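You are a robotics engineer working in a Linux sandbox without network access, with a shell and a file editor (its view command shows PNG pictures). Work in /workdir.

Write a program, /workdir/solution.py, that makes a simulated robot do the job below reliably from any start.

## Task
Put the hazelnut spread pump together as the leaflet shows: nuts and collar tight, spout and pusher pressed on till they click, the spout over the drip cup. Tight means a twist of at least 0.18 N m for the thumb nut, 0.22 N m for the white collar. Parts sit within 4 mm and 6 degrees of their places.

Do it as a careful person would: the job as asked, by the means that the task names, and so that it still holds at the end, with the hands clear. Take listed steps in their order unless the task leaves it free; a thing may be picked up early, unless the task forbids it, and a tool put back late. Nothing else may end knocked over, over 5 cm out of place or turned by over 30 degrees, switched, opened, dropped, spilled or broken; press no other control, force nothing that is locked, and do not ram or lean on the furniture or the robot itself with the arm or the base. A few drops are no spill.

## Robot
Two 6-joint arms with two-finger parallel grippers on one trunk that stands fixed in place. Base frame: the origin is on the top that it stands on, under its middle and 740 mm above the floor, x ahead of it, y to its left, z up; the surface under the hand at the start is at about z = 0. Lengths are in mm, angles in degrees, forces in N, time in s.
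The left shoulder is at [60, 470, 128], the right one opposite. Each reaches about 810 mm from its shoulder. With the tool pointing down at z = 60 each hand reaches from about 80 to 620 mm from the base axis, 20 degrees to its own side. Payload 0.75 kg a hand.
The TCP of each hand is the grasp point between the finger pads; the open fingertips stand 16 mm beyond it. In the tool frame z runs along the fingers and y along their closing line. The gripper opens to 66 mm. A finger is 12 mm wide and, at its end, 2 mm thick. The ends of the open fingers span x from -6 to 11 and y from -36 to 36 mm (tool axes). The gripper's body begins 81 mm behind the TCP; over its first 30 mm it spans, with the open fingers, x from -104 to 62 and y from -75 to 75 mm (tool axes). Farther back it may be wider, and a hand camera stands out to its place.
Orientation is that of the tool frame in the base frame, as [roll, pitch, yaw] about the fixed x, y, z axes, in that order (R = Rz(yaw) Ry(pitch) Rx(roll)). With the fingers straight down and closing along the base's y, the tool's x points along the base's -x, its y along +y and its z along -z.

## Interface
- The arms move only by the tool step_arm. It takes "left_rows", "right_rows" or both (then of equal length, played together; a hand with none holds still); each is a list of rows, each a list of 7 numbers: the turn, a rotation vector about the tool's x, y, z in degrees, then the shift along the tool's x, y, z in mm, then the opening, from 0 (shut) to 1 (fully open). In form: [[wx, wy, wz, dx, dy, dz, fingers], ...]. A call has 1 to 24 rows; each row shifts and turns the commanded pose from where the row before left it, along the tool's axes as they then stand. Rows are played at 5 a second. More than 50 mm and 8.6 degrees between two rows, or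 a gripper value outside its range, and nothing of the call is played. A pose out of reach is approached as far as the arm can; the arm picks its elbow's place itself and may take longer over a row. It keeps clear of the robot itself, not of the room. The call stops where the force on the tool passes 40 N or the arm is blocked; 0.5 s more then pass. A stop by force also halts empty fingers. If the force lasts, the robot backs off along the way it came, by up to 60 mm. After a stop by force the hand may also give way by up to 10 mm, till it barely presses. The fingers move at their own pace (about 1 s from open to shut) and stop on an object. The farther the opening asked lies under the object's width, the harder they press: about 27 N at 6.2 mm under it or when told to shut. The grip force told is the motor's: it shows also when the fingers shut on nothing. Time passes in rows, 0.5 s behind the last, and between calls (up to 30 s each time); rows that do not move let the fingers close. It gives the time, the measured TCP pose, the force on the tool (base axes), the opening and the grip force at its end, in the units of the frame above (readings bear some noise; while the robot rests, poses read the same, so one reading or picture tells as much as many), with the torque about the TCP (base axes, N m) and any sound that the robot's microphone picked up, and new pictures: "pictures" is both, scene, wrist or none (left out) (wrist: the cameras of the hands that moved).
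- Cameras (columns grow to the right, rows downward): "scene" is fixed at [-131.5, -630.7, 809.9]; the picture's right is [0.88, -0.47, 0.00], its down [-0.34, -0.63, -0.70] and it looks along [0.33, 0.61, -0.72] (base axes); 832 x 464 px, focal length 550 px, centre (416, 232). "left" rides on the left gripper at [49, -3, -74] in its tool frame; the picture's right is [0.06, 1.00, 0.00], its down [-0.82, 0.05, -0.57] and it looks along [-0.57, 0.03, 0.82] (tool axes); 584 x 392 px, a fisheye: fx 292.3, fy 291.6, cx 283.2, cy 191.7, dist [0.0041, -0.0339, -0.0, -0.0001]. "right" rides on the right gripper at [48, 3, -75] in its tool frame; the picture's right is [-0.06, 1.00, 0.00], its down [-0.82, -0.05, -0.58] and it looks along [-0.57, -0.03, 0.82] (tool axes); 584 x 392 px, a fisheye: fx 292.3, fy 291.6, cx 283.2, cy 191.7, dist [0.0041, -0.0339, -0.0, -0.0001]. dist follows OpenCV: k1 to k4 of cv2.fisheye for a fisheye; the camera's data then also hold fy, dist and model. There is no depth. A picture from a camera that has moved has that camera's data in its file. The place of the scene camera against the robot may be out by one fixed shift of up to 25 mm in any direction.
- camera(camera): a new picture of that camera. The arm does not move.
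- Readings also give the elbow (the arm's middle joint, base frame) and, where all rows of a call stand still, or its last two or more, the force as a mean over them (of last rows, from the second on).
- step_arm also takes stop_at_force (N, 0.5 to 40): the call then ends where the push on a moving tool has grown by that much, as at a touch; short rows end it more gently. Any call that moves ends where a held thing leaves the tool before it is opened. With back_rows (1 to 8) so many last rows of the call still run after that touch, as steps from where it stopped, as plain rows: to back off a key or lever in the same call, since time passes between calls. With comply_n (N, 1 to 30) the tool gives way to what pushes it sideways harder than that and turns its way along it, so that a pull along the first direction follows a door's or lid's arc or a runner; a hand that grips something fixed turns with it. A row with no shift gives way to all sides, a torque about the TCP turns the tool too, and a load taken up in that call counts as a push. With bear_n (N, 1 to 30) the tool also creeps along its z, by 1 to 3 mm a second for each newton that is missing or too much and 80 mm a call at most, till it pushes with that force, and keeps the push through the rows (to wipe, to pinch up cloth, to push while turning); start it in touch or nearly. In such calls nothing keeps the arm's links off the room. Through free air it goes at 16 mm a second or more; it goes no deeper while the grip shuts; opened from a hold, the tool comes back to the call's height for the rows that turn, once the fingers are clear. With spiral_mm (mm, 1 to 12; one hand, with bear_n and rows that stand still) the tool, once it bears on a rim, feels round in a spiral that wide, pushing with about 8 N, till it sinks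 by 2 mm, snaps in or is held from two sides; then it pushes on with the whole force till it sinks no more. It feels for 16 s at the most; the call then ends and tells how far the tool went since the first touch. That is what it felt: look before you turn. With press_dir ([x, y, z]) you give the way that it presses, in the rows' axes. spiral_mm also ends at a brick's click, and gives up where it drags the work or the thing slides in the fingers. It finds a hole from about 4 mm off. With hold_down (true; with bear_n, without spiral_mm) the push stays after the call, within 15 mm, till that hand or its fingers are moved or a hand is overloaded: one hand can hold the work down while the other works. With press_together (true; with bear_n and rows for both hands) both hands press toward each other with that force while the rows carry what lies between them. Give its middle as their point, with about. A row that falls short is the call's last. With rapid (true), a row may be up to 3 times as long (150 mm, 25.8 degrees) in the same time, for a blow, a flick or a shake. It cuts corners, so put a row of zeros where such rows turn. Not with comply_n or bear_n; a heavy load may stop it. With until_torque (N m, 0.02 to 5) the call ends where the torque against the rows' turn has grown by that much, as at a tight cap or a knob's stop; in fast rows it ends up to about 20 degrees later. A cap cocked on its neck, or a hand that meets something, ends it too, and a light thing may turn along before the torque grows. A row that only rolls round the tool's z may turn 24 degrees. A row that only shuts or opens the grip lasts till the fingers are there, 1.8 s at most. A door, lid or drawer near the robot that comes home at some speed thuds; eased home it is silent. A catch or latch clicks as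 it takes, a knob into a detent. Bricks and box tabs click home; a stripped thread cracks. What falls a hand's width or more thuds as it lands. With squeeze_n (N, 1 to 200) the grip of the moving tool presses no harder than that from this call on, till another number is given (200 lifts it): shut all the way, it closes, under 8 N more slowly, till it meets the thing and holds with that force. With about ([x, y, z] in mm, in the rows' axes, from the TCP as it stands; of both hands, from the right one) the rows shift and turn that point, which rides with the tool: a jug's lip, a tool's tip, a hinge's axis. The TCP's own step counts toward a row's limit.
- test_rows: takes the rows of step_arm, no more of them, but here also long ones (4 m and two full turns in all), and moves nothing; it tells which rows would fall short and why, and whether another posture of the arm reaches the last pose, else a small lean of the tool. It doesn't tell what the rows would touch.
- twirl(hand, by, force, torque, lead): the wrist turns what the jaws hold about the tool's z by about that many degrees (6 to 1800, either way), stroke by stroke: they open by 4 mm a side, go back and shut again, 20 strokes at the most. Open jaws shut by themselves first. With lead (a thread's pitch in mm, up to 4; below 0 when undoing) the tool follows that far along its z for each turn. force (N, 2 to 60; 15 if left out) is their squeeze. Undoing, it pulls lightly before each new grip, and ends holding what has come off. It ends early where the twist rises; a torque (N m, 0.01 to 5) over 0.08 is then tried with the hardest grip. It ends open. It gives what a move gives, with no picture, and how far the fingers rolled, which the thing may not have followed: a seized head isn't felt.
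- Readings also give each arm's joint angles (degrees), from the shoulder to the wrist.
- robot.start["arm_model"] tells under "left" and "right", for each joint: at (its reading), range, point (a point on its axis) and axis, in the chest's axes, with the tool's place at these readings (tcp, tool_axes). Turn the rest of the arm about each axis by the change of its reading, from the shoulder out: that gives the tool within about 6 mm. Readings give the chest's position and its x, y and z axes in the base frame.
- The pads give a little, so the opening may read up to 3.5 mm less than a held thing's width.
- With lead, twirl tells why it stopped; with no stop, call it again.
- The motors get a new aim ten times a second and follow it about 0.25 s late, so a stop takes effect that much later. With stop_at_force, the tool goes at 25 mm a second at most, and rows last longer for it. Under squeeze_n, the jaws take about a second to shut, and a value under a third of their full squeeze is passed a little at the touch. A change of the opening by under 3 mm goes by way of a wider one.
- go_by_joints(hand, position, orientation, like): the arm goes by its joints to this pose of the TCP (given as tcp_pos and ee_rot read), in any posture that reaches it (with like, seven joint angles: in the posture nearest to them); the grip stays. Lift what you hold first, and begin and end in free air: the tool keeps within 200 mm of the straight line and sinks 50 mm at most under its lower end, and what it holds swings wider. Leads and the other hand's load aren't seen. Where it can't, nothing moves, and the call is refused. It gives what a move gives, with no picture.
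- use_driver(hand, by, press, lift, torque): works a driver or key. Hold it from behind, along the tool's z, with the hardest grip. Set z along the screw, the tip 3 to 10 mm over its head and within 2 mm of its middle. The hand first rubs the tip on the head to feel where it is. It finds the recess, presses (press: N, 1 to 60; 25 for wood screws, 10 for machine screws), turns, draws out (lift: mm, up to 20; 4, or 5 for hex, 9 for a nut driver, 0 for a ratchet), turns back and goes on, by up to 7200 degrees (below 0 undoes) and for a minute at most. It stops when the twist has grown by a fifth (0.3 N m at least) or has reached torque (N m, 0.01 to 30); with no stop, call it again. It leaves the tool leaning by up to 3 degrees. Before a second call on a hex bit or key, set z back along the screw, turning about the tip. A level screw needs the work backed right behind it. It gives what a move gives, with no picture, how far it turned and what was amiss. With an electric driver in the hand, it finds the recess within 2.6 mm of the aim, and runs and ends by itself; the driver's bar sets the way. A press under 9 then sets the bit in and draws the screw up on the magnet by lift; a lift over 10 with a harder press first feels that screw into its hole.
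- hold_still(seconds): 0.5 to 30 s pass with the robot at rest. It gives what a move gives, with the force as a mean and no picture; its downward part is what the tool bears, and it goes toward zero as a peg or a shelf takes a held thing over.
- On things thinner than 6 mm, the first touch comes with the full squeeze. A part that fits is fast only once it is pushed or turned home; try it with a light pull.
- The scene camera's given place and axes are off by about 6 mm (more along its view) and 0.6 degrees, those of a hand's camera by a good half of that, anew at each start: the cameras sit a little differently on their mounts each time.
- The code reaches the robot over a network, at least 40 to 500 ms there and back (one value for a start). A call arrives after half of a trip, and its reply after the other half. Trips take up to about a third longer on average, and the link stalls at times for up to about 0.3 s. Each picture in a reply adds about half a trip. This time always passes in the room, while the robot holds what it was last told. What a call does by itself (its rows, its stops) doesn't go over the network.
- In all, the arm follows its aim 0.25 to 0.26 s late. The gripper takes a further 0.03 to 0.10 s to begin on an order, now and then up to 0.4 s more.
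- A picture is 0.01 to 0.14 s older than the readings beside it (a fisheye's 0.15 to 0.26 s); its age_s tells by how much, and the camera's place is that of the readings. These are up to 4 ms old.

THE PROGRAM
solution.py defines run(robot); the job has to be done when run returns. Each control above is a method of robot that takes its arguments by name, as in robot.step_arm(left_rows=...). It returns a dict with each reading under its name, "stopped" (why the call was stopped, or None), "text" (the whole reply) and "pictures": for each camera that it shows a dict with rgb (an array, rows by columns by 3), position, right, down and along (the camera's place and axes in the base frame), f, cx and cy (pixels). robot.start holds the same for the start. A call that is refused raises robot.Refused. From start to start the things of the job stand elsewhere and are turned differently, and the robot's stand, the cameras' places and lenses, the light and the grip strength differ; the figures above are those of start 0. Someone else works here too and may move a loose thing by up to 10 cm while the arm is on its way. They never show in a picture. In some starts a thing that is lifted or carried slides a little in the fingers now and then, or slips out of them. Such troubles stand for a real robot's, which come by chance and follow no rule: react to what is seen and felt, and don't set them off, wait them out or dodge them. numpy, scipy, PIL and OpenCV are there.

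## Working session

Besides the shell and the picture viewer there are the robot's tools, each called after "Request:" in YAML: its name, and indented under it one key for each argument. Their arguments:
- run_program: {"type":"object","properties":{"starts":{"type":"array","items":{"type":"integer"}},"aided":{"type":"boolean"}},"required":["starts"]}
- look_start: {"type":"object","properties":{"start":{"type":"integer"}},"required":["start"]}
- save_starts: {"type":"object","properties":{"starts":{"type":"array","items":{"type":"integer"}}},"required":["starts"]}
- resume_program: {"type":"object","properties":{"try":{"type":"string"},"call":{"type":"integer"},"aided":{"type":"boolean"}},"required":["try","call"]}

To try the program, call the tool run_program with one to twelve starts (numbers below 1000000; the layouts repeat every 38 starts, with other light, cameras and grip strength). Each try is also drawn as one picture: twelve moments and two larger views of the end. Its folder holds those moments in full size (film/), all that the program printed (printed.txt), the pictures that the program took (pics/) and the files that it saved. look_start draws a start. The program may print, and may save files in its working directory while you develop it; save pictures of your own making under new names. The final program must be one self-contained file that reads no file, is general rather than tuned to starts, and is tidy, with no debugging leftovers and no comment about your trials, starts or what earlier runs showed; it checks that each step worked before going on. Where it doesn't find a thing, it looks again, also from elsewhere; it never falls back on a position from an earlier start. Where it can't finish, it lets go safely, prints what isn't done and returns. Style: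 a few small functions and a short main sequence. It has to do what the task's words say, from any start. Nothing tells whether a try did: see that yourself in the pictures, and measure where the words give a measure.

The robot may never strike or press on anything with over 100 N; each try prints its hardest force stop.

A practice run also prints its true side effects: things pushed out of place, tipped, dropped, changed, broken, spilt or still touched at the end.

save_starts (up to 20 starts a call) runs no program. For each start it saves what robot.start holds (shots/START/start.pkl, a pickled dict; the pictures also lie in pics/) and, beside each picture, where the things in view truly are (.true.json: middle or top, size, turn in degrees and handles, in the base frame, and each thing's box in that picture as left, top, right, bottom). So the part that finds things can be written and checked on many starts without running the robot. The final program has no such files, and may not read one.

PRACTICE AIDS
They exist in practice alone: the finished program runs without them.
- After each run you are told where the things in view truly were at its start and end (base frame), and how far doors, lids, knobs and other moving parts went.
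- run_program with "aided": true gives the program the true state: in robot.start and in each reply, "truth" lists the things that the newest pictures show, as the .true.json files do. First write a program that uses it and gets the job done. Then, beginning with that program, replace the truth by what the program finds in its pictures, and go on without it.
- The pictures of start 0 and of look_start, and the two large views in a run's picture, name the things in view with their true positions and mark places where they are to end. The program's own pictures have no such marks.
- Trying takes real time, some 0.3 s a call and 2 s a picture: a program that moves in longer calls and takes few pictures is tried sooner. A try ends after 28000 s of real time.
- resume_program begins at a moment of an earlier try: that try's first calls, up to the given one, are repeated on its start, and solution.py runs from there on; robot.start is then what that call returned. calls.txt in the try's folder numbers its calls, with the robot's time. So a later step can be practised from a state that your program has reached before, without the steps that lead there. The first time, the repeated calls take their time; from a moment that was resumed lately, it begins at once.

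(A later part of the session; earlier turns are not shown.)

```bash
cd /workdir && ls && ls dev && wc -l src/*.py && cat solution.py
```

```text
dev
pics
runs
shots
solution.py
src
start0
__pycache__
boxfit.py
build.py
bundle0.py
cache
common.py
cover.py
cover2.py
crops.py
dim.json
dims.py
drift.py
ed.py
env.py
errfit.py
errfit2.py
fake.py
fing.py
fit1.py
harness.py
lab.py
layouts.py
lg.sh
mech.py
mont.py
notes.py
plot.py
probe.py
sheet.py
show1.py
src028
src029
src_v1
src_v2
src_v3
t_bundle.py
t_cal.py
t_coil.py
t_col.py
t_events.py
t_final.py
t_find.py
t_fit.py
t_house.py
t_k.py
t_k2.py
t_lag.py
t_lag2.py
t_leaf.py
t_load.py
t_log.py
t_mem.py
t_o2.py
t_ortho.py
t_over.py
t_parts.py
t_plan.py
t_plan2.py
t_plan3.py
t_probe.py
t_probe2.py
t_prof.py
t_self.py
t_settle.py
t_show.py
t_smoke.py
t_spout.py
t_spring.py
t_survey.py
t_tau.py
t_truecam.py
t_tw.py
t_tw2.py
t_yaw.py
truth.py
v2.py
v3.py
views.py
vis0.py
  143 src/a_geometry.py
  175 src/b_things.py
  206 src/c_camera.py
  194 src/d_finding.py
  192 src/e_hand.py
  165 src/f_planning.py
  151 src/g_looking.py
  198 src/h_handling.py
  140 src/i_job.py
 1564 total
exec(open('/workdir/dev/harness.py').read())
ATTEMPTS=3
def run(robot): trial(robot,range(13),2300,(0,1,3,4,6,7,10))
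```

```bash
cd /workdir && cat src/a_geometry.py src/b_things.py src/c_camera.py
```

```text
"""Puts the hazelnut spread pump together as its leaflet shows.

The hand cameras survey the table and calibrate the arms. Then each part is
found, gripped, measured in the fingers, brought to its place and checked there.
Lengths are in mm, angles in degrees; a pose is a 4 x 4 matrix.
"""
import collections
import contextlib
import functools
import itertools
import re

import cv2
import numpy as np
from numpy.linalg import inv, norm
from scipy.linalg import block_diag
from scipy.optimize import least_squares
from scipy.spatial.transform import Rotation


class Trouble(Exception):
    """A step did not work out."""


# ---------------------------------------------------------------- poses and arms

SIDES = {"left": 1, "right": -1}
UPPER_ARM, FOREARM, WRIST, CRANK = 305.94, 300.0, 199.7, 11.31
JOINT_RANGE = np.array([(-175, 175), (-104, 70), (2, 178), (-175, 175), (-105, 126), (-175, 175)])


def shift(x=0.0, y=0.0, z=0.0):
    pose = np.tile(np.eye(4), np.broadcast(x, y, z).shape + (1, 1))
    pose[..., 0, 3], pose[..., 1, 3], pose[..., 2, 3] = x, y, z
    return pose


def turn(axis, angle):
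    i, j = {"x": (1, 2), "y": (2, 0), "z": (0, 1)}[axis]
    pose, angle = np.tile(np.eye(4), np.shape(angle) + (1, 1)), np.radians(angle)
    pose[..., i, i] = pose[..., j, j] = np.cos(angle)
    pose[..., j, i], pose[..., i, j] = np.sin(angle), -np.sin(angle)
    return pose


def raised(pose, height):
    return shift(z=height) @ pose


def moved_to(pose, point):
    return shift(*point - pose[:3, 3]) @ pose


def upright(pose):
    """That pose, standing flat on the table."""
    return shift(*pose[:2, 3]) @ turn("z", np.degrees(np.arctan2(pose[1, 0], pose[0, 0])))


def about(pivot, move):
    """A move, given in a pivot's frame, as one in the base frame."""
    return pivot @ move @ inv(pivot)


def as_pose(steps):
    """Rotation vector and shift (six numbers) to a pose."""
    steps = np.array(steps, float)
    pose = shift(*steps[..., 3:].T)
    pose[..., :3, :3] = Rotation.from_rotvec(steps[..., :3], degrees=True).as_matrix()
    return pose


def as_steps(pose):
    return np.concatenate([Rotation.from_matrix(pose[..., :3, :3]).as_rotvec(degrees=True), pose[..., :3, 3]], -1)


def carry(pose, points):
    return np.asarray(points, float) @ np.swapaxes(pose[..., :3, :3], -1, -2) + (
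        pose[:3, 3] if pose.ndim == 2 else pose[..., None, :3, 3])


def unit(vectors):
    return vectors / (norm(vectors, axis=-1, keepdims=True) + 1e-12)


def grid(*axes):
    return [a.ravel() for a in np.meshgrid(*axes, indexing="ij")]


def links(side, joints):
    """Poses of the elbow, the wrist and the tool."""
    q = np.moveaxis(np.asarray(joints, float), -1, 0)
    elbow = shift(60, 470 * side, 128) @ turn("z", -side * q[0]) @ turn("y", q[1]) @ shift(60, 0, 300)
    wrist = elbow @ turn("y", q[2]) @ turn("z", -side * q[3]) @ shift(z=FOREARM) @ turn("y", q[4])
    return elbow, wrist, wrist @ turn("z", -side * q[5]) @ shift(z=WRIST)


def joints_for(side, tool):
    """Joint angles (elbow up) for tool poses, and the wrist's distance from the shoulder."""
    x, y, z = np.moveaxis(tool[..., :3, 3] - WRIST * tool[..., :3, 2] - (60, 470 * side, 128), -1, 0)
    reach = np.sqrt(x * x + y * y + z * z)
    d = np.clip(reach, 20, UPPER_ARM + FOREARM - 0.5)
    heading = np.degrees(np.arctan2(y, x))
    lean = np.degrees(np.arctan2(np.hypot(x, y), z) - np.arccos((UPPER_ARM**2 + d * d - FOREARM**2) / (2 * UPPER_ARM * d)))
    bend = 180 - np.degrees(np.arccos((UPPER_ARM**2 + FOREARM**2 - d * d) / (2 * UPPER_ARM * FOREARM)))
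    rest = turn("y", -lean - bend) @ turn("z", -heading) @ tool
    wrist = np.degrees([-side * np.arctan2(rest[..., 1, 2], rest[..., 0, 2]), np.arccos(np.clip(rest[..., 2, 2], -1, 1)),
                        -side * np.arctan2(rest[..., 2, 1], -rest[..., 2, 0])])
    return np.stack([-side * heading, lean - CRANK, bend + CRANK, *wrist], -1), reach


class Arm:
    """An arm's kinematics, with the errors of its readings as far as they are known."""

    def __init__(self, name, reply):
        self.name, self.side, self.reply = name, SIDES[name], reply
        self.shoulder = np.array([60.0, 470 * self.side, 128])
        self.errors = np.zeros(12)  # six joint offsets, the base's shift, the camera's turn
        picture = reply["pictures"][name]
        camera = shift(*picture["position"])
        camera[:3, :3] = Rotation.from_matrix(np.array([picture[k] for k in ("right", "down", "along")]).T).as_matrix()
        self.sighted = inv(self.reading()) @ camera

    def reading(self):
        pose = shift(*self.reply[self.name + "_tcp_pos"])
        pose[:3, :3] = Rotation.from_euler("xyz", self.reply[self.name + "_ee_rot"], degrees=True).as_matrix()
        return pose

    def joints(self):
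        return joints_for(self.side, self.reading())[0]

    def gap(self):
        return self.reply[self.name + "_finger_gap"]

    def tool(self, joints=None):
        joints = self.joints() if joints is None else joints
        return shift(*self.errors[6:9]) @ links(self.side, joints + self.errors[:6])[2]

    def solve(self, tool):
        joints, reach = joints_for(self.side, shift(*-self.errors[6:9]) @ tool)
        return joints - self.errors[:6], reach

    def mount(self):
        return shift(z=8) @ as_pose([*self.errors[9:], 0, 0, -8]) @ self.sighted
# ---------------------------------------------------------------- things

def stretch(start, end, count):
    """Points along a line, each with the step that it stands for."""
    step = (np.array(end, float) - start) / count
    return np.hstack([start + np.outer(np.arange(count) + 0.5, step), np.tile(step, (count, 1))])


def rim(size, height):
    """Points and steps around a circle (size is its radius) or a rectangle (its half widths)."""
    if np.isscalar(size):
        count = int(24 + size)
        angle = np.arange(count) * 2 * np.pi / count
        x, y, step = size * np.cos(angle), size * np.sin(angle), 2 * np.pi / count
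        return np.c_[x, y, 0 * x + height, -y * step, x * step, 0 * x]
    corners = np.array([(1, 1, 1), (-1, 1, 1), (-1, -1, 1), (1, -1, 1)]) * (*size, height)
    return np.vstack([stretch(corners[i - 1], corners[i], int(8 + size[1 - i % 2] / 4)) for i in range(4)])


class Solid:
    """A cylinder, a box or (without height) a ball, along the z of its place. Without a colour it shows no edges."""

    def __init__(self, colour, size, low, high, bore=0, place=np.eye(4)):
        self.colour, self.size, self.low, self.high, self.bore, self.place = colour, size, low, high, bore, place
        self.round, self.ball = np.isscalar(size), low == high
        self.rims = [rim(size, low), rim(size, high)] + ([rim(bore, high)] if bore else [])

    def edges(self, eye):
        """Points and steps along the edges and, as seen from the eye, the outline."""
        if self.ball:
            to_eye = eye - (0, 0, self.low)
            share = min(self.size**2 / (to_eye @ to_eye), 0.9)
            facing = turn("z", np.degrees(np.arctan2(eye[1], eye[0]))) @ turn("y", np.degrees(np.arccos(unit(to_eye)[2])))
            outline = rim(self.size * np.sqrt(1 - share), share * norm(to_eye))
            return np.hstack([carry(shift(z=self.low) @ facing, outline[:, :3]), outline[:, 3:] @ facing[:3, :3].T])
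        if self.round:
            angles = np.arctan2(eye[1], eye[0]) + np.arccos(min(1, self.size / (np.hypot(*eye[:2]) + 1e-9))) * np.array([1, -1])
            feet = self.size * np.c_[np.cos(angles), np.sin(angles)]
        else:
            feet = np.array([(1, 1), (-1, 1), (-1, -1), (1, -1)]) * self.size
        count = int(4 + (self.high - self.low) / 5)
        return np.vstack(self.rims + [stretch((*foot, self.low), (*foot, self.high), count) for foot in feet])

    def hides(self, eye, points):
        """Which points it hides from the eye."""
        way = points - eye + 1e-9

        def between(axis, low, high):
            a, b = (low - eye[axis]) / way[:, axis], (high - eye[axis]) / way[:, axis]
            return np.minimum(a, b), np.maximum(a, b)

        def within(size, margin):
            if np.isscalar(size):
                a, b = (way[:, :2] ** 2).sum(1), way[:, :2] @ eye[:2]
                root = np.sqrt(np.maximum(b * b - a * (eye[:2] @ eye[:2] - (size + margin) ** 2), 0))
                return (-b - root) / a, (-b + root) / a
            (a, b), (c, d) = (between(i, -size[i] - margin, size[i] + margin) for i in (0, 1))
            return np.maximum(a, c), np.minimum(b, d)

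        core = 0.65 * self.size if self.ball else -0.1
        (a, b), (c, d) = within(core if self.ball else self.size, -0.1), between(2, self.low - core, self.high + core)
        enters, leaves = np.maximum(np.maximum(a, c), 0), np.minimum(np.minimum(b, d), 1 - 0.3 / norm(way, axis=1))
        a, b = within(self.bore, 0.1) if self.bore else (1, 0)
        return (leaves > enters + 1e-6) & ~((a <= enters) & (b >= leaves))

    def distance(self, points):
        """How far points lie outside of it (negative inside), its bore counting as filled."""
        x, y, z = np.moveaxis(points, -1, 0)
        if self.ball:
            return np.sqrt(x * x + y * y + (z - self.low) ** 2) - self.size
        outside = [np.hypot(x, y) - self.size] if self.round else [abs(x) - self.size[0], abs(y) - self.size[1]]
        outside.append(np.maximum(self.low - z, z - self.high))
        return np.sqrt(sum(np.maximum(o, 0) ** 2 for o in outside)) + np.minimum(np.max(outside, 0), 0)


class Coil(Solid):
    """The spring: a tube from afar; from near by, ten turns of wire that hide nothing, the first and the last one closed."""

    def edges(self, eye):
        if norm(eye - (0, 0, 35)) > 200:
            return super().edges(eye)
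        turns = np.linspace(-5, 5, 161)
        wire = np.c_[-10.9 * np.sin(2 * np.pi * turns), 10.9 * np.cos(2 * np.pi * turns), 35 + 2 * turns + 6.05 * turns.clip(-4, 4)]
        steps = np.gradient(wire, axis=0)
        return np.vstack([np.c_[wire + half * unit(np.cross(steps, wire - eye)), steps] for half in (0.75, -0.75)])

    def hides(self, eye, points):
        return super().hides(eye, points) & (norm(eye - (0, 0, 35)) > 200)


STUDS, NOWHERE = [shift(x=72), shift(x=-72)], shift(z=-1000)
SHAPES = {
    "housing": [Solid("light", (88, 66), 0, 82.5, 50.5), Solid("light", (42, 38), 0, 9, (36.5, 29), shift(y=-102)),
                Solid("light", (60, 0.1), 37, 73, 0, shift(y=-66)), Solid(None, 51, 0, 13)]
    + [Solid("light", *size, 0, stud) for stud in STUDS for size in ((8, 82.5, 105), (2.8, 105, 127))],
    "drip cup": [Solid("dark", (34, 26.2), 0, 17.8)],
    "liner": [Solid("yellow", 48.75, 0, 93, 46.9)],
    "cover": [Solid("dark", (88, 52), 0, 5.8), Solid("dark", 20.6, 11.3, 23, 16.8), Solid(None, 19.5, 5.8, 11.3, 16.8)]
    + [Solid("dark", 3.65, 5.6, 5.81, 0, stud) for stud in STUDS],
    "thumb nut": [Solid("yellow", 13.6, 5.3, 16, 3.2), Solid("yellow", 10.4, 0, 5.3)],
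    "barrel": [Solid("light", 16, 2, 108), Solid("light", 20.7, 108, 122, 13.8), Solid(None, 14, 0, 2)],
    "ball": [Solid("light", 7.8, 8, 8)],
    "spring": [Coil("light", 11.8, 0.5, 69.5, 10.2)],
    "piston": [Solid("blue", 12.3, 0, 17.1), Solid("light", 5.9, 17.1, 91.5)],
    "collar": [Solid("light", 27.1, 0, 28, 6.45)],
    "portion ring": [Solid("red", 11.9, 0, 15.9, 6.35)],
    "spout": [Solid("light", 13.4, 0, 25.4), Solid("light", 5, 25.4, 37), Solid(None, 4.8, 0, 20, 0, shift(y=-102)),
              Solid("light", 4.85, 13.4, 102, 0, shift(z=18.2) @ turn("x", 90.4))],
    "pusher": [Solid("brown", 20, 7.2, 17.2), Solid("brown", 10, 0, 7.2),
               Solid("brown", 19.5, 0, 0, 0, shift(z=17.2) @ np.diag([1, 1, 0.2, 1]))],
    "block": [Solid("light", (120, 30), 0, 28)]
    + [Solid("dark", size, 27.8, 28.01, 0, shift(x)) for x, size in ((-90, 17), (-25, 13), (35, 13))],
    "leaflet": [Solid("light", (210, 1.5), 0, 305, 0, shift(y=-95) @ turn("x", -30)), Solid("light", (210, 96), 0, 3.5)],
    "stand": [Solid("dark", 52, 0, 110), Solid("dark", 32, 0, 520, 0, shift(z=107) @ turn("y", -18.5))]
    + [Solid("dark", 105, 0, 220, 0, shift(60, y)) for y in (470, -470)],
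}


class Thing:
    """Something that stands on the table, sits on another thing or is held in a hand."""

    def __init__(self, name, pose=None):
        self.name, self.solids, self.base, self.place, self.seat = name, SHAPES[name], None, pose, None
        self.coloured = [s for s in self.solids if s.colour]
        self.hull = np.vstack([carry(s.place, s.edges(np.array([1e4, 0, 0]))[:, :3]) for s in self.solids])
        self.middle = (self.hull.min(0) + self.hull.max(0)) / 2
        self.radius = norm(self.hull - self.middle, axis=1).max()
        self.missed_at, self.gripped_as = [], []
        self.round = all(s.round and np.allclose(s.place[:2], np.eye(2, 4)) for s in self.solids)

    @property
    def pose(self):
        return self.place if self.base is None else self.base.pose @ self.place

    def put(self, pose, base=None):
        self.base, self.place = base, pose if base is None else inv(base.pose) @ pose

    def centre(self):
        return carry(self.pose, self.middle)

    def resting(self, tilt):
        """Its pose when it rests on the table at that tilt, its middle over the origin."""
        pose = turn("x", tilt) @ shift(*-self.middle)
        return shift(z=-carry(pose, self.hull)[:, 2].min()) @ pose

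    def lay_down(self):
        pose = upright(self.pose) if self.pose[2, 2] > 0.9 else self.pose
        self.put(raised(pose, -carry(pose, self.hull)[:, 2].min()))

    def miss(self):
        """It is not where it was taken to be: that spot counts for less when it is looked for again."""
        self.missed_at.append(self.centre())
        self.put(NOWHERE)

    def rides_on(self, other):
        return self is other or self.base is other

    def edges(self, eye):
        found = []
        for solid in self.coloured:
            pose = self.pose @ solid.place
            edges = solid.edges(carry(inv(pose), eye))
            found.append(np.hstack([carry(pose, edges[:, :3]), edges[:, 3:] @ pose[:3, :3].T]))
        return np.vstack(found)

    def hides(self, eye, points):
        to_centre, hidden = self.centre() - eye, np.zeros(len(points), bool)
        near = norm(np.cross(unit(points - eye), to_centre), axis=1) < self.radius
        for solid in self.solids if near.any() else ():
            back = inv(self.pose @ solid.place)
            hidden[near] |= solid.hides(carry(back, eye), carry(back, points[near]))
        return hidden

    def distance(self, points):
        return np.min([s.distance(carry(inv(self.pose @ s.place), points)) for s in self.solids], 0)
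# ---------------------------------------------------------------- pictures

FINGER_OUTLINE = np.array([(-28, 7, -56), (-2.4, -0.1, 15.7), (7.5, -0.1, 15.7), (7.5, 1.3, 15.7),
                           (19.5, 22, -38), (25.5, 25, -44), (25.5, 120, -44)])
FINGER_EDGES = np.array([[(7.5, -0.1, 15.7), (-2.4, -0.1, 15.7)], [(-2.4, -0.1, 15.7), (-17.6, 4.15, -26.7)],
                         [(7.5, 1.28, 15.7), (12.9, 13.6, -11.7)]])


COLOURS = {"table": [(0, 0, 0), (0.02, 0, 0.04), (-0.01, 0, -0.04)], "light": [(0.12, -0.1, 0.03), (0.1, -0.08, -0.005)],
           "dark": [(0.12, -0.08, -0.06), (0.06, -0.02, -0.12)], "yellow": [(0.22, -0.45, -0.02), (0.45, -1.1, 0)],
           "red": [(0.55, -0.08, -0.03), (1, -0.15, -0.06)], "brown": [(0.4, -0.28, -0.04)], "blue": [(-0.2, 0.35, -0.04)]}


def lookup(image, pixels):
    flat = pixels.reshape(-1, 2).astype(np.float32)
    padded = np.resize(flat, (len(flat) // 1000 + 1, 1000, 2))
    values = cv2.remap(image, padded, None, cv2.INTER_LINEAR)
    return values.reshape(-1, *image.shape[2:])[:len(flat)].reshape(pixels.shape[:-1] + image.shape[2:])


FINE, COARSE = 0.6, 1.5


def slopes(rgb, blur):
    lab = cv2.GaussianBlur(cv2.cvtColor(rgb.astype(np.float32) / 255, cv2.COLOR_RGB2Lab), (0, 0), blur)
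    dx, dy = (cv2.Sobel(lab, cv2.CV_32F, i, 1 - i) / 8 for i in (1, 0))
    return np.dstack([(dx * dx).sum(2), (dy * dy).sum(2), 2 * (dx * dy).sum(2)])


def contrast(slope, pixels, normals):
    """How much more the colour changes across an edge than along it."""
    xx, yy, xy = np.moveaxis(lookup(slope, pixels), -1, 0)
    nx, ny = normals[..., 0], normals[..., 1]
    across = np.maximum(xx * nx * nx + yy * ny * ny + xy * nx * ny, 0)
    return np.maximum(np.sqrt(across) - np.sqrt(np.maximum(xx + yy - across, 0)), 0)


def nearest_edges(slope, pixels, normals, spread):
    """The way from each pixel to the likeliest edge along its normal, and that edge's weight."""
    way = np.arange(-3 * spread, 3 * spread + 0.01, 0.5 if spread > 1 else 0.25)
    sharp = contrast(slope, pixels[:, None] + way[:, None] * normals[:, None], normals[:, None])
    merit = sharp / (sharp + 6) * np.exp(-(way / spread) ** 2 / 4)
    merit[:, 1:-1] *= (sharp[:, 1:-1] >= sharp[:, :-2]) & (sharp[:, 1:-1] >= sharp[:, 2:])
    merit[:, [0, -1]] = 0
    best = merit.argmax(1)
    near = sharp**4 * (abs(way - way[best, None]) < 1.3) + 1e-12
    peak = sharp[np.arange(len(best)), best] * (best > 0)
    return (near * way).sum(1) / near.sum(1), (peak / (peak + 2)) ** 2


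class Shot:
    """A hand camera's picture with the arm's state when it was taken."""

    def __init__(self, arm, picture):
        self.arm, self.joints, self.gap, self.rgb = arm, arm.joints(), arm.gap(), picture["rgb"]
        self.focal, self.centre = np.array([picture["f"], picture["fy"]]), np.array([picture["cx"], picture["cy"]])
        self.lens = [*picture["dist"][::-1], 1]
        self.error = np.eye(4)
        self.mask_fingers()

    @functools.lru_cache(16)
    def slopes(self, blur):
        return slopes(self.rgb, blur)

    def camera(self):
        return self.error @ self.arm.tool(self.joints) @ self.arm.mount()

    def pixels(self, points):
        """Where points, given in the camera's frame, show."""
        off = np.hypot(points[..., 0], points[..., 1]) + 1e-9
        angle = np.minimum(np.arctan2(off, points[..., 2]), 1.5)
        return points[..., :2] * (angle * np.polyval(self.lens, angle**2) / off)[..., None] * self.focal + self.centre

    def rays(self, pixels):
        flat = (pixels - self.centre) / self.focal
        angle = seen = norm(flat, axis=-1, keepdims=True)
        for _ in range(6):
            angle = seen / np.polyval(self.lens, angle**2)
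        return np.concatenate([unit(flat) * np.sin(angle), np.cos(angle)], -1)

    def edge_pixels(self, points, tangents):
        """Pixels of edge points, the edges' normals there and the length that each point stands for."""
        pixels = self.pixels(points)
        along = (self.pixels(points + 0.01 * tangents) - pixels) * 100
        return pixels, unit(along)[..., ::-1] * (-1, 1), norm(along, axis=-1)

    def outline(self, things, scene):
        """The points of these things' edges that show: owners, points (camera's frame), pixels, normals, weights."""
        camera = self.camera()
        edges = [thing.edges(camera[:3, 3]) for thing in things]
        owners, edges = np.repeat(np.arange(len(things)), [len(e) for e in edges]), np.vstack(edges)
        points = carry(inv(camera), edges[:, :3])
        pixels, normals, lengths = self.edge_pixels(points, edges[:, 3:] @ camera[:3, :3])
        shows = (lookup(self.clear, pixels) > 0) & (points[:, 2] > 20)
        for thing in scene:
            shows[shows] = ~thing.hides(camera[:3, 3], edges[shows, :3])
        return owners[shows], points[shows], pixels[shows], normals[shows], np.minimum(lengths[shows] / 3, 2)

    def tints(self):
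        """Red and blue against green, and the brightness, as logarithms."""
        red, green, blue = np.log(cv2.GaussianBlur(self.rgb, (0, 0), 0.7) + np.float32(4)).transpose(2, 0, 1)
        return np.dstack([red - green, blue - green, 0.08 * green])

    def colours(self):
        """For each pixel, which of the COLOURS it has, counting from 1; 0 where the fingers hide it."""
        usual = np.float32([t for tints in COLOURS.values() for t in tints])
        numbers = np.repeat(np.arange(len(COLOURS)) + 1, [len(tints) for tints in COLOURS.values()])
        likeness = (self.tints() - self.arm.table_tint) @ usual.T - (usual**2).sum(1) / 2
        return (numbers[likeness.argmax(2)] * self.clear).astype(np.uint8)

    def colours_beside(self, things):
        """The colours, 0 also where these things show."""
        camera, pixels = self.camera(), np.dstack(np.indices(self.clear.shape)[::-1])[1::3, 1::3]
        ends, free = carry(camera, 2000 * self.rays(pixels.reshape(-1, 2))), np.ones(pixels.shape[:2], np.uint8)
        for thing in things:
            free.flat[thing.hides(camera[:3, 3], ends)] = 0
        return self.colours * cv2.resize(cv2.erode(free, None), self.clear.shape[::-1], interpolation=cv2.INTER_NEAREST)

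    def mask_fingers(self):
        rows, columns = np.indices(self.rgb.shape[:2])
        hidden = (np.hypot(columns - self.centre[0], rows - self.centre[1]) > 1.04 * self.focal[0]).astype(np.uint8)
        for side in (1, -1):
            corners = (FINGER_OUTLINE + (0, self.gap / 2, 0)) * (1, side, 1)
            outline = self.pixels(carry(inv(self.arm.mount()), np.vstack(np.linspace(corners[:-1], corners[1:], 12, axis=1))))
            cv2.fillPoly(hidden, [np.vstack([outline, (outline[-1, 0], 900), (outline[0, 0], 900)]).round().astype(np.int32)], 1)
        hidden[[0, -1]] = hidden[:, [0, -1]] = 1
        self.clear = 1 - cv2.dilate(hidden, np.ones((5, 5)))


def sight_camera(arm, shots):
    """Finds the camera's place on the gripper from the edges of the fingers."""
    shot, ends = shots[0], FINGER_EDGES + (0, np.median([s.gap for s in shots]) / 2, 0)
    ends = np.vstack([ends, ends * (1, -1, 1)])
    counts = (8, 30, 30) * 2
    points = np.vstack([a + np.outer(np.linspace(0.1, 0.9, n), b - a) for (a, b), n in zip(ends, counts)])
    tangents = np.repeat(ends[:, 1] - ends[:, 0], counts, 0)
    usual = np.median([s.rgb for s in shots], 0)
    fine, coarse = slopes(usual, FINE), slopes(usual, 2)
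    view = inv(arm.sighted)
    normals = shot.edge_pixels(carry(view, points), tangents @ view[:3, :3].T)[1]
    tries = np.array(grid([0], [0], [0], *[np.arange(-15, 15.1, 1.25)] * 3)).T
    merit = contrast(coarse, shot.pixels(carry(view @ as_pose(tries), points)), normals)
    steps = tries[np.sqrt(merit).sum(1).argmax()]
    for spread in (3, 2, 1, 1):
        def place(x):
            return shot.pixels(carry(view @ as_pose(x), points))
        way, weight = nearest_edges(fine, place(steps), normals, spread)
        edges = place(steps) + way[:, None] * normals
        steps = least_squares(lambda x: np.r_[((place(x) - edges) * normals).sum(1) * weight, 2 * x[:3]],
                              steps, loss="cauchy", f_scale=0.4 * spread).x
    arm.sighted = inv(as_pose(steps)) @ arm.sighted
    for shot in shots:
        shot.mask_fingers()


def table_tint(shots):
    """The commonest tint of what lies between the arms."""
    tints = []
    for shot in shots:
        pixels = shot.pixels(carry(inv(shot.camera()), np.c_[(*grid(range(50, 500, 15), range(-450, 451, 15), [0]),)]))
        tints.append(lookup(shot.tints(), pixels)[lookup(shot.clear, pixels) > 0])
    return np.median(np.vstack(tints), 0)


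ERROR_SPREAD = np.tile([1, 0.5, 0.5, 2.5, 2.5, 2.5, 5, 5, 1, 0.3, 0.3, 0.3], len(SIDES))


def shared_features(shots):
    """Pairs of pictures and the rays, in their cameras' frames, to spots that both show."""
    sift, found, pairs = cv2.SIFT_create(contrastThreshold=0.02), [], []
    for shot in shots:
        mask = cv2.erode(shot.clear, np.ones((11, 11)))
        spots, looks = sift.detectAndCompute(cv2.cvtColor(shot.rgb, cv2.COLOR_RGB2GRAY), mask)
        found.append((shot.rays(np.array([s.pt for s in spots]).reshape(-1, 2) - 0.25), looks))
    for (i, (rays_i, looks_i)), (j, (rays_j, looks_j)) in itertools.combinations(enumerate(found), 2):
        if min(len(rays_i), len(rays_j)) > 1:
            pairs += [(i, j, rays_i[a.queryIdx], rays_j[a.trainIdx])
                      for a, b in cv2.BFMatcher().knnMatch(looks_i, looks_j, 2) if a.distance < 0.7 * b.distance]
    return [np.array(column) for column in zip(*pairs)]


def cameras_with(errors, arms, shots):
    for arm, own in zip(arms, errors.reshape(2, -1)):
        arm.errors = own
    return np.array([shot.camera() for shot in shots])


def calibrate(arms, shots):
    """Finds the errors of the arms' readings: with them, the rays to each shared spot meet."""
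    first, second, rays_a, rays_b = shared_features(shots)

    def misses(errors):
        cameras = cameras_with(errors, arms, shots)
        a, b = (np.einsum("nij,nj->ni", cameras[k, :3, :3], rays) for k, rays in ((first, rays_a), (second, rays_b)))
        base = cameras[second, :3, 3] - cameras[first, :3, 3]
        a_side, b_side = np.cross(a, base), np.cross(b, base)
        return 290 * (a_side * b).sum(1) / np.sqrt((a_side**2 + b_side**2).sum(1) + 1)

    errors, prior = np.zeros(24), np.diag(ERROR_SPREAD ** -2.0) * 10
    for spread in np.repeat([16, 8, 4, 2, 1.2], 3):
        miss = misses(errors)
        slope = np.array([misses(errors + e) - miss for e in np.eye(24) * 0.01]) * 100
        weighted = slope / (1 + (miss / spread) ** 2) ** 2 / spread**2
        errors = errors - np.linalg.solve(weighted @ slope.T + prior, weighted @ miss + prior @ errors)
    cameras_with(errors, arms, shots)
```

```bash
cd /workdir && cat src/d_finding.py src/e_hand.py
```

```text
# ---------------------------------------------------------------- measuring and finding

ON_TABLE, UNDER_HAND = (0.01, 0.01, 30, 30, 30, 0.01), (0.01, 0.01, 30, 30, 30, 0.6)
CAMERA_SLACK = (0.04, 0.04, 0.04, 0.2, 0.2, 0.2)
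RIGID = (0.001,) * 6
CELL, LEVELS = 4, (4, 12, 22, 45, 75, 105, 180)
TILTS = {"barrel": (0, 87.4), "spring": (0, 90), "piston": (0, 94.8), "thumb nut": (0, 90), "portion ring": (0, 90)}


def edge_terms(shot, things, scene, pivots, moved, spread):
    """How far the edges in a shot lie from those of the things, and how that changes with steps about the pivots."""
    owners, points, pixels, normals, weights = shot.outline(things, scene)
    way, sharp = nearest_edges(shot.slopes(FINE), pixels, normals, spread)
    slope = ((shot.pixels(points + 0.01 * np.eye(3)[:, None]) - pixels) * normals).sum(2).T * 100
    columns = []
    for back, signs in zip([*inv(pivots) @ shot.camera(), np.eye(4)], moved + [[-1] * len(things)]):
        along = slope @ back[:3, :3].T * np.array(signs)[owners, None]
        columns += [np.radians(np.cross(carry(back, points), along)), along]
    return np.hstack(columns), way, weights * sharp


def fit(shots, scene, loose, slack=RIGID, passes=(4, 2.5, 1.5, 1, 1)):
    """Moves the loose things (thing, pivot, spread of its six steps) till their edges lie on those in the shots.
    The cameras move too, within their slack (six spreads, or the covariance of all their steps)."""
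    movers, pivots, spreads = map(list, zip(*loose))
    things = [t for t in scene if any(t.rides_on(m) for m in movers)]
    moved = [[t.rides_on(m) for t in things] for m in movers]
    starts, errors = [(m.place, m.place @ inv(m.pose)) for m in movers], [s.error for s in shots]
    frames = np.array(pivots + [s.camera() for s in shots])
    slack = slack if np.ndim(slack) == 2 else np.diag(np.tile(slack, len(shots)) ** 2)
    prior = block_diag(np.diag(np.concatenate(spreads) ** -2.0), inv(slack))
    steps, shared = np.zeros(len(prior)), 6 * len(movers)
    for spread in passes:
        terms, change = [edge_terms(shot, things, scene, pivots, moved, spread) for shot in shots], np.zeros(len(prior))
        for _ in range(3):
            firmness, pull = prior.copy(), -prior @ steps
            for k, (slope, way, weights) in enumerate(terms):
                own = np.r_[:shared, shared + 6 * k + np.arange(6)]
                weighted = slope.T * weights / (1 + ((way - slope @ change[own]) / (0.5 * spread + 0.1)) ** 2) ** 2
                firmness[np.ix_(own, own)] += weighted @ slope
                pull[own] += weighted @ way
            change = np.linalg.solve(firmness, pull)
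        steps += change
        moves = about(frames, as_pose(steps.reshape(-1, 6)))
        for mover, (place, to_base), move in zip(movers, starts, moves):
            mover.place = about(to_base, move) @ place
        for shot, error, move in zip(shots, errors, moves[len(movers):]):
            shot.error = move @ error


def recalibrate(arms, shots, scene, things):
    """Corrects the arms' errors so that these things, of known size, stand on the table in all shots."""
    errors = np.concatenate([arm.errors for arm in arms])
    changed = [cameras_with(errors + e, arms, shots) for e in np.eye(24) * 0.01]
    back = inv(cameras_with(errors, arms, shots))
    effects = np.array([as_steps(back @ cameras).ravel() for cameras in changed]) * 100
    slack = effects.T * ERROR_SPREAD**2 @ effects + np.diag(np.tile(CAMERA_SLACK, len(shots)) ** 2)
    fit(shots, scene, [(thing, shift(*thing.centre()), ON_TABLE) for thing in things], slack, (3, 2, 1.5, 1))
    steps = as_steps(back @ cameras_with(errors, arms, shots)).ravel()
    for shot in shots:
        shot.error = np.eye(4)
    cameras_with(errors + ERROR_SPREAD**2 * (effects @ np.linalg.solve(slack, steps)), arms, shots)


def slide(thing, shots, scene, moves):
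    """Moves the thing by that one of the moves which puts its edges on the most contrast."""
    merit = np.zeros(len(moves))
    for shot in shots:
        _, points, _, normals, weights = shot.outline([t for t in scene if t.rides_on(thing)], scene)
        few = slice(None, None, 1 + len(points) // 150)
        pixels = shot.pixels(carry(about(inv(shot.camera()), moves), points[few]))
        sharp = contrast(shot.slopes(COARSE), pixels, normals[few])
        merit += (sharp / (sharp + 2) * lookup(shot.clear, pixels)) @ weights[few] * few.step
    thing.put(moves[merit.argmax()] @ thing.pose, thing.base)


def match(thing, shots, scene, trust=0):
    """The share of the thing's edges that the shots show where they should be; with trust, few edges tell little."""
    found, total = trust / 2, trust + 5
    for shot in shots:
        _, _, pixels, normals, weights = shot.outline([t for t in scene if t.rides_on(thing)], scene)
        way, sharp = nearest_edges(shot.slopes(FINE), pixels, normals, 1)
        found, total = found + (weights * np.sqrt(sharp) * np.exp(-way**2 / 2)).sum(), total + weights.sum()
    return found / total


def best_views(shots, point, count):
    """The shots that show a point from nearest."""
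    def distance(shot):
        local = carry(inv(shot.camera()), point)
        return norm(local) + 500 * (lookup(shot.clear, shot.pixels(local[None]))[0] == 0)
    return sorted(shots, key=distance)[:count]


class Plan:
    """How many of the shots show each colour at the spots of level planes over the table, the known things apart."""

    def __init__(self, shots, known):
        self.shots, self.shares, pictures = shots, {}, [shot.colours_beside(known) for shot in shots]
        self.spots = x, y = np.mgrid[-200:860:CELL, -720:720:CELL]
        for level in LEVELS:
            spots, counts = np.float32(np.dstack([x, y, 0 * x + level, 0 * x + 1])), np.zeros((len(COLOURS) + 1, x.size))
            for shot, picture in zip(shots, pictures):
                points = cv2.transform(spots, inv(shot.camera())[:3])
                colours = cv2.remap(picture, np.float32(shot.pixels(points)), None, cv2.INTER_NEAREST)
                counts[colours.ravel(), np.arange(x.size)] += (np.einsum("ijk,ijk->ij", points, points).ravel() / 300**2) ** -1.5
            self.shares[level] = dict(zip(COLOURS, np.float32(counts[1:] / (counts[1:].sum(0) + 0.02)).reshape(-1, *x.shape)))

    def table(self):
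        """The table top, as a flat box."""
        bare = cv2.morphologyEx(np.uint8(self.shares[LEVELS[0]]["table"] > 0.6), cv2.MORPH_OPEN, np.ones((7, 7)))
        _, patches, sizes, _ = cv2.connectedComponentsWithStats(bare)
        middle, size, angle = cv2.minAreaRect(np.float32(self.spots[:, patches == 1 + sizes[1:, -1].argmax()].T))
        return Solid("table", (size[0] / 2, size[1] / 2), -5000, 5000, 0, shift(*middle) @ turn("z", angle))

    def likeness(self, thing, stride):
        """For each shift of the thing from the origin: how far it has its colours there, and table around it."""
        reach = int(thing.radius / CELL / stride) + 4
        x, y = CELL * stride * np.mgrid[-reach:reach + 1, -reach:reach + 1]
        top, footprint, inside, around, areas = carry(thing.pose, thing.hull)[:, 2].max(), np.inf, [], [], []

        def mean(share, mask):
            return cv2.filter2D(share[::stride, ::stride], -1, np.float32(mask / mask.sum()), borderType=cv2.BORDER_CONSTANT)

        for level in [level for level in LEVELS if level < top + 1]:
            points, shares = np.dstack([x, y, 0 * x + level]), self.shares[level]
            distances = np.array([s.distance(carry(inv(thing.pose @ s.place), points)) for s in thing.coloured])
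            footprint = np.minimum(footprint, distances.min(0))
            for colour in {s.colour for s, d in zip(thing.coloured, distances) if d.min() < stride}:
                cut = distances[[s.colour == colour for s in thing.coloured]].min(0) < stride
                plain = colour in ("light", "dark")
                share = (0.5 * shares[colour] + 0.5 * (shares["light"] + shares["dark"])) if plain else shares[colour]
                inside.append(np.log(mean(share, cut) + 0.01))
                around.append(mean(shares["table"], abs(footprint - 9) < 5))
                areas.append(cut.sum() * (1 if plain else 4))
        return np.exp(2 * np.average(inside, 0, areas)) * (np.average(around, 0, areas) + 0.05)

    def guesses(self, thing, tilt):
        """Poses of the thing at that tilt with their likeness, the likeliest first."""
        found, rest, stride = [], thing.resting(tilt), 1 + int(thing.radius / 90)
        for yaw in [0] if thing.round and not tilt else np.arange(0, 360, 7.5 if thing.radius > 50 else 15):
            thing.put(turn("z", yaw) @ rest)
            likeness = self.likeness(thing, stride)
            peaks = np.argwhere((likeness == cv2.dilate(likeness, np.ones((7, 7)))) & (likeness > 0.03))
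            found += [(likeness[i, j], shift(*self.spots[:, i * stride, j * stride]) @ thing.pose) for i, j in peaks]
        return sorted(found, key=lambda guess: -guess[0])


def sideways(reach):
    return shift(*grid(*[np.linspace(-reach, reach, 15)] * 2))


def refit(thing, shots, scene, reach, spread=ON_TABLE):
    """Fits a thing on the table to the shots, within some reach of where it is; gives how well it matches."""
    thing.lay_down()
    fits = []
    for pose in thing.pose @ turn("z", np.arange(0, 360, 60 if thing.name == "spring" and len(shots) < 3 else 360)):
        thing.put(pose)
        slide(thing, shots, scene, sideways(reach))
        fit(shots, scene, [(thing, shift(*thing.centre()), spread)], passes=(4, 2.5, 1.5, 1))
        fits.append((match(thing, shots, scene), thing.pose))
    merit, thing.place = max(fits, key=lambda f: f[0])
    return merit


def has_room(thing, scene, table):
    """Whether the thing, where it is, lies on the table and within no other thing."""
    hull = carry(thing.pose, thing.hull[::7])
    core = hull.mean(0) + (hull - hull.mean(0)) * np.resize([1, 0.1, 0.4, 0.7], len(hull))[:, None]
    return (np.mean(table.distance(carry(inv(table.place), hull)) > -12) < 0.35
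            and all(np.mean(t.distance(core) < 1) < 0.12 for t in scene if not t.rides_on(thing)))


def find(thing, plan, scene, table):
    """Puts the thing where colours and edges speak most for it; gives how well they do."""
    best = (0, thing.pose)
    for tilt in TILTS.get(thing.name, [0]):
        tried, first = [], 0
        for likeness, pose in plan.guesses(thing, tilt):
            if len(tried) > 5 or likeness < 0.45 * first:
                break
            thing.put(pose)
            hull = carry(pose, thing.hull[::7])
            if any(norm(hull - h, axis=1).mean() < 0.3 * thing.radius + 8 for h in tried) or not has_room(thing, scene, table):
                continue
            tried, first = tried + [hull], first or likeness
            merit = refit(thing, best_views(plan.shots, thing.centre(), 7), scene, 8 + thing.radius / 6)
            merit *= has_room(thing, scene, table) * 0.65 ** sum(norm(thing.centre() - spot) < 15 for spot in thing.missed_at)
            LOG.append((thing.name, tilt, likeness, merit, thing.pose))  # dev
            best = max(best, (merit * likeness**0.5, thing.pose), key=lambda b: b[0])
        if best[0] > 0.33:
            break
    thing.put(best[1])
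    return best[0]
# ---------------------------------------------------------------- moving a hand

WIDEST, FARTHEST, OVER_ALL = 66, 595, 170
SLACK = 3.2  # how far the shoulder may hang behind its aim at most
STIFFNESS = np.array([4, 4, 4, 1.5, 1.5, 1.5])  # N m a degree
REST = np.array([15.0, -25, 95, 5, 120, -45])
GRIP_POINT, WRIST_POINT = shift(1, 0, 8), (0, 0, -WRIST)
BODY_BALLS = np.array([(x, y, -98, 26) for x in (0, -20) for y in (-60, -30, 0, 30, 60)] + [(x, 0, -106, 28) for x in (-40, -62, -84)]
                      + [(48, 0, -86, 24), (0, 0, -135, 48), (0, 0, -185, 48)])


def swung(pose, pivot, point, way):
    """A pose turned about a pivot so that a point (both in its own frame) goes a short way."""
    pivot, point = carry(pose, [pivot, point])
    arm = point - pivot
    return shift(*pivot) @ as_pose([*np.degrees(np.cross(arm, way) / (arm @ arm)), 0, 0, 0]) @ shift(*-pivot) @ pose


def blend(start, end, shares):
    """Poses on the straight way from one pose to another."""
    poses = start @ as_pose(np.outer(shares, as_steps(inv(start) @ end) * (1, 1, 1, 0, 0, 0)))
    poses[:, :3, 3] += np.outer(shares, end[:3, 3] - start[:3, 3])
    return poses


def rows_needed(start, end, pace):
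    steps = as_steps(inv(start) @ end)
    return max(norm(steps[:3]) / 8, norm(steps[3:]) / pace)


def finger_balls(gap):
    """Balls (x, y, z and radius in the tool's frame) along the outer edges of the fingers."""
    back, across, side = grid([0, 9, 20, 33, 47, 60, 73], [0, 0.5, 1], [1, -1])
    x = (1 - across) * (-2.4 - 0.36 * back) + across * (7.5 + 0.28 * back)
    return np.c_[x, side * (gap / 2 + 1.3 + 0.43 * back), 15.7 - back, back / 9]


class Hand(Arm):
    """An arm that moves. It is sent to a goal (joint angles) plus a bias that makes up for the joints' give."""

    def __init__(self, robot, name):
        super().__init__(name, robot.start)
        self.robot, self.other, self.load, self.opening, self.clicks = robot, self, None, WIDEST, 0
        self.aim, self.allowed = self.reading(), {}
        self.start_anew()

    @property
    def pose(self):
        return self.tool()

    def meant(self):
        return self.tool(self.goal)

    def push(self):
        """How hard the hand bears down, beyond the joints' friction."""
        return self.reply.get(self.name + "_mean force", self.reply[self.name + "_ft_force"])[2] - 3.5

    def twist(self):
        """The torque against a right-hand turn about the tool's z, beyond the joint's friction."""
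        return -np.dot(self.reply[self.name + "_ft_torque"], self.reading()[:3, 2]) - 0.05

    def spans(self, part):
        width = GRIPS[part.name].width
        return max(width - 4, 0.9) < self.gap() < width + 5

    def holds(self):
        return self.load is not None and self.spans(self.load)

    def call(self, control, **arguments):
        self.reply = self.other.reply = getattr(self.robot, control)(**arguments)
        self.clicks += bool(re.search("heard.*(click|snap)", self.reply["text"]))

    def start_anew(self):
        """Goes on from where the hand is, with a bias that keeps it from hanging below its goal."""
        self.goal, self.bias, self.slack = self.joints(), np.array([0, -SLACK, 0, 0, 0, 0]), SLACK

    def fix_aim(self):
        """Gives the arm its commanded pose outright, as rows only change it. To be done in free air."""
        aim = links(self.side, self.goal + self.bias)[2]
        angles = Rotation.from_matrix(aim[:3, :3]).as_euler("xyz", degrees=True)
        with contextlib.suppress(self.robot.Refused):
            self.call("go_by_joints", hand=self.name, position=aim[:3, 3].tolist(), orientation=angles.tolist(),
                      like=self.reply[self.name + "_joint angles"])
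            self.aim = aim

    def send(self, steps, still, **options):
        """Plays steps; tells whether they got to the end or were stopped by the torque asked for."""
        rows = [[*map(float, step), self.opening / WIDEST] for step in steps + [np.zeros(6)] * still]
        for first in range(0, len(rows), 24):
            self.call("step_arm", **{self.name + "_rows": rows[first:first + 24]}, **options)
            if why := self.reply["stopped"]:
                self.aim, self.other.aim, self.goal = self.reading(), self.other.reading(), self.joints()
                if "torque" not in why:
                    raise Trouble(why)
                self.play([self.goal], still=0)
                return False
            if "would meet" in self.reply["text"]:
                self.aim, self.goal = self.reading(), self.joints()
                raise Trouble("the arm comes too near the robot itself")
        return True

    def may_reach(self, pose, gap):
        """Whether the robot lets the hand come down to a pose; close to the arm's own foot, it is asked."""
        out, key = (pose[:3, 3] - self.shoulder) * (1, 1, 0), pose.round(2).tobytes()
        if norm(out) < 200 and key not in self.allowed:
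            above, there = self.solve(raised(shift(*-unit(out)) @ pose, np.array([150, 0])))[0]
            path = [self.aim, *links(self.side, np.vstack([np.linspace(self.goal, above, 12)[1:], there]))[2]]
            rows = [[*map(float, as_steps(inv(a) @ b)), gap / WIDEST] for a, b in zip(path, path[1:])]
            answer = self.robot.test_rows(**{self.name + "_rows": rows})["text"]
            note("    ask", norm(out), np.degrees(np.arcsin(pose[:2, 2] @ unit(out)[:2])), np.degrees(np.arcsin(pose[:2, 1] @ unit(out)[:2])), answer[:150])  # dev
            self.allowed[key] = not re.search("no clear posture|would meet", answer)
        return self.allowed.get(key, True)

    def play(self, path, still=2):
        """Takes the joints along a path."""
        steps = []
        for self.goal in path:
            aim = links(self.side, self.goal + self.bias)[2]
            for pose in blend(self.aim, aim, np.linspace(0, 1, int(rows_needed(self.aim, aim, 48) / 1.03) + 2)[1:]):
                steps.append(as_steps(inv(self.aim) @ pose))
                self.aim = pose
        self.send(steps, still)

    def roll(self, by, pace=24, still=1, **options):
        """Turns the last joint alone."""
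        count = int(abs(by) / pace) + 1
        self.goal, self.aim = self.goal - (0, 0, 0, 0, 0, self.side * by), self.aim @ turn("z", by)
        return self.send([(0, 0, by / count, 0, 0, 0)] * count, still, **options)

    def grip(self, opening, squeeze=200):
        self.opening = min(opening, WIDEST)
        self.send([], 1, squeeze_n=squeeze)

    def arc(self, start, end):
        """A path on which all joints turn evenly."""
        rough = self.tool(np.linspace(start, end, 9))
        count = max(sum(rows_needed(a, b, 40) for a, b in zip(rough, rough[1:])), abs(end - start).max() / 7)
        return np.linspace(start, end, int(count * 1.1) + 2)[1:]

    def rise(self, pose, height, pace=30):
        """A path straight up from a pose, as far as that is within reach and the elbow does not swing far back."""
        poses = raised(pose, np.linspace(0, height, int(height / pace) + 2))
        wrist = poses[:, :3, 3] - WRIST * poses[:, :3, 2] - self.shoulder
        nearest, farthest = np.sqrt(np.maximum([FOREARM**2 - (wrist[:, 2] - 290) ** 2, (FARTHEST + 4) ** 2 - wrist[:, 2] ** 2], 0))
        out = norm(wrist[:, :2], axis=1)
        poses[:, :2, 3] += unit(wrist[:, :2]) * (np.clip(out, nearest - 100, farthest) - out)[:, None]
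        return np.clip(self.solve(poses)[0], *(JOINT_RANGE + (2, -2)).T)

    def ease(self):
        """Stops bearing on anything, and stays where it is."""
        self.bias = np.array([0, -1.2, -0.3, 0, 0, 0])
        self.play([self.joints()], still=1)

    def lift(self, height):
        self.start_anew()
        self.play(self.rise(self.pose, height, 14)[1:], still=3)

    def nudge(self, pose, tip, drop, gain, force=0):
        """Goes so far down, or bears down so much harder. With a gain, it also makes up for the error of the tip (a point
        in the tool's frame) sideways from a pose; as the large joints stick, the wrist alone does that for the last mm."""
        now, here = self.joints(), self.pose
        level = raised(pose, (carry(here, tip) - carry(pose, tip))[2])
        off = (carry(here, WRIST_POINT) - carry(level, WRIST_POINT)) * (1, 1, 0)
        level = swung(level, tip, WRIST_POINT, unit(off) * min(norm(off), 2.5))
        end = self.solve(raised(blend(here, level, [gain])[0], -drop))[0]
        levers = (carry(here, tip) - carry(self.tool(now + np.eye(6)), [tip])[:, 0])[:, 2] / np.radians(1000)
        self.bias = np.clip(self.bias + self.goal - now + force * levers / STIFFNESS, -5, 5)
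        if abs(end[1] - now[1]) > 0.1 and self.push() < 3:
            self.bias[1] = min(self.bias[1], -self.slack) if end[1] < now[1] else max(self.bias[1], -0.8)
        self.play(np.linspace(now, end, int(rows_needed(here, self.tool(end), 7)) + 2)[1:])
        if self.joints()[1] < now[1] - 0.1:
            self.slack = (self.joints() - self.goal - self.bias)[1]

    def settle(self, pose, tips=GRIP_POINT[None, :3, 3], near=0.5):
        """Comes down to a pose in steps, till the tips (points in the tool's frame) are there."""
        lowest, highest = -2 - near, 2.5 * near
        for count in range(24):
            miss = carry(self.pose, tips) - carry(pose, tips)
            aside, above = norm(miss[:, :2], axis=1).max(), miss[:, 2].mean()
            note("      settle", count, miss.mean(0), as_steps(inv(pose) @ self.pose)[:3], self.joints() - self.goal - self.bias, self.push(), quiet=True)  # dev
            if self.push() > 12:
                raise Trouble("the hand meets something")
            if aside < near * (1 + count / 8) and lowest < above < highest:
                return note("settled", count, aside, above, as_steps(inv(pose) @ self.pose)[:3])  # dev
                return
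            drop = max(0.7 * above, above - 8, 2) if above > highest else min(above, -4) if above < lowest else 0
            self.nudge(pose, tips.mean(0), drop, 1 if drop > 6 else 0.7)
        if aside > 4 * near or abs(above) > 4:
            raise Trouble("the hand does not come to rest at its place")

    def look(self):
        return Shot(self, self.robot.camera(camera=self.name)["pictures"][self.name])
```

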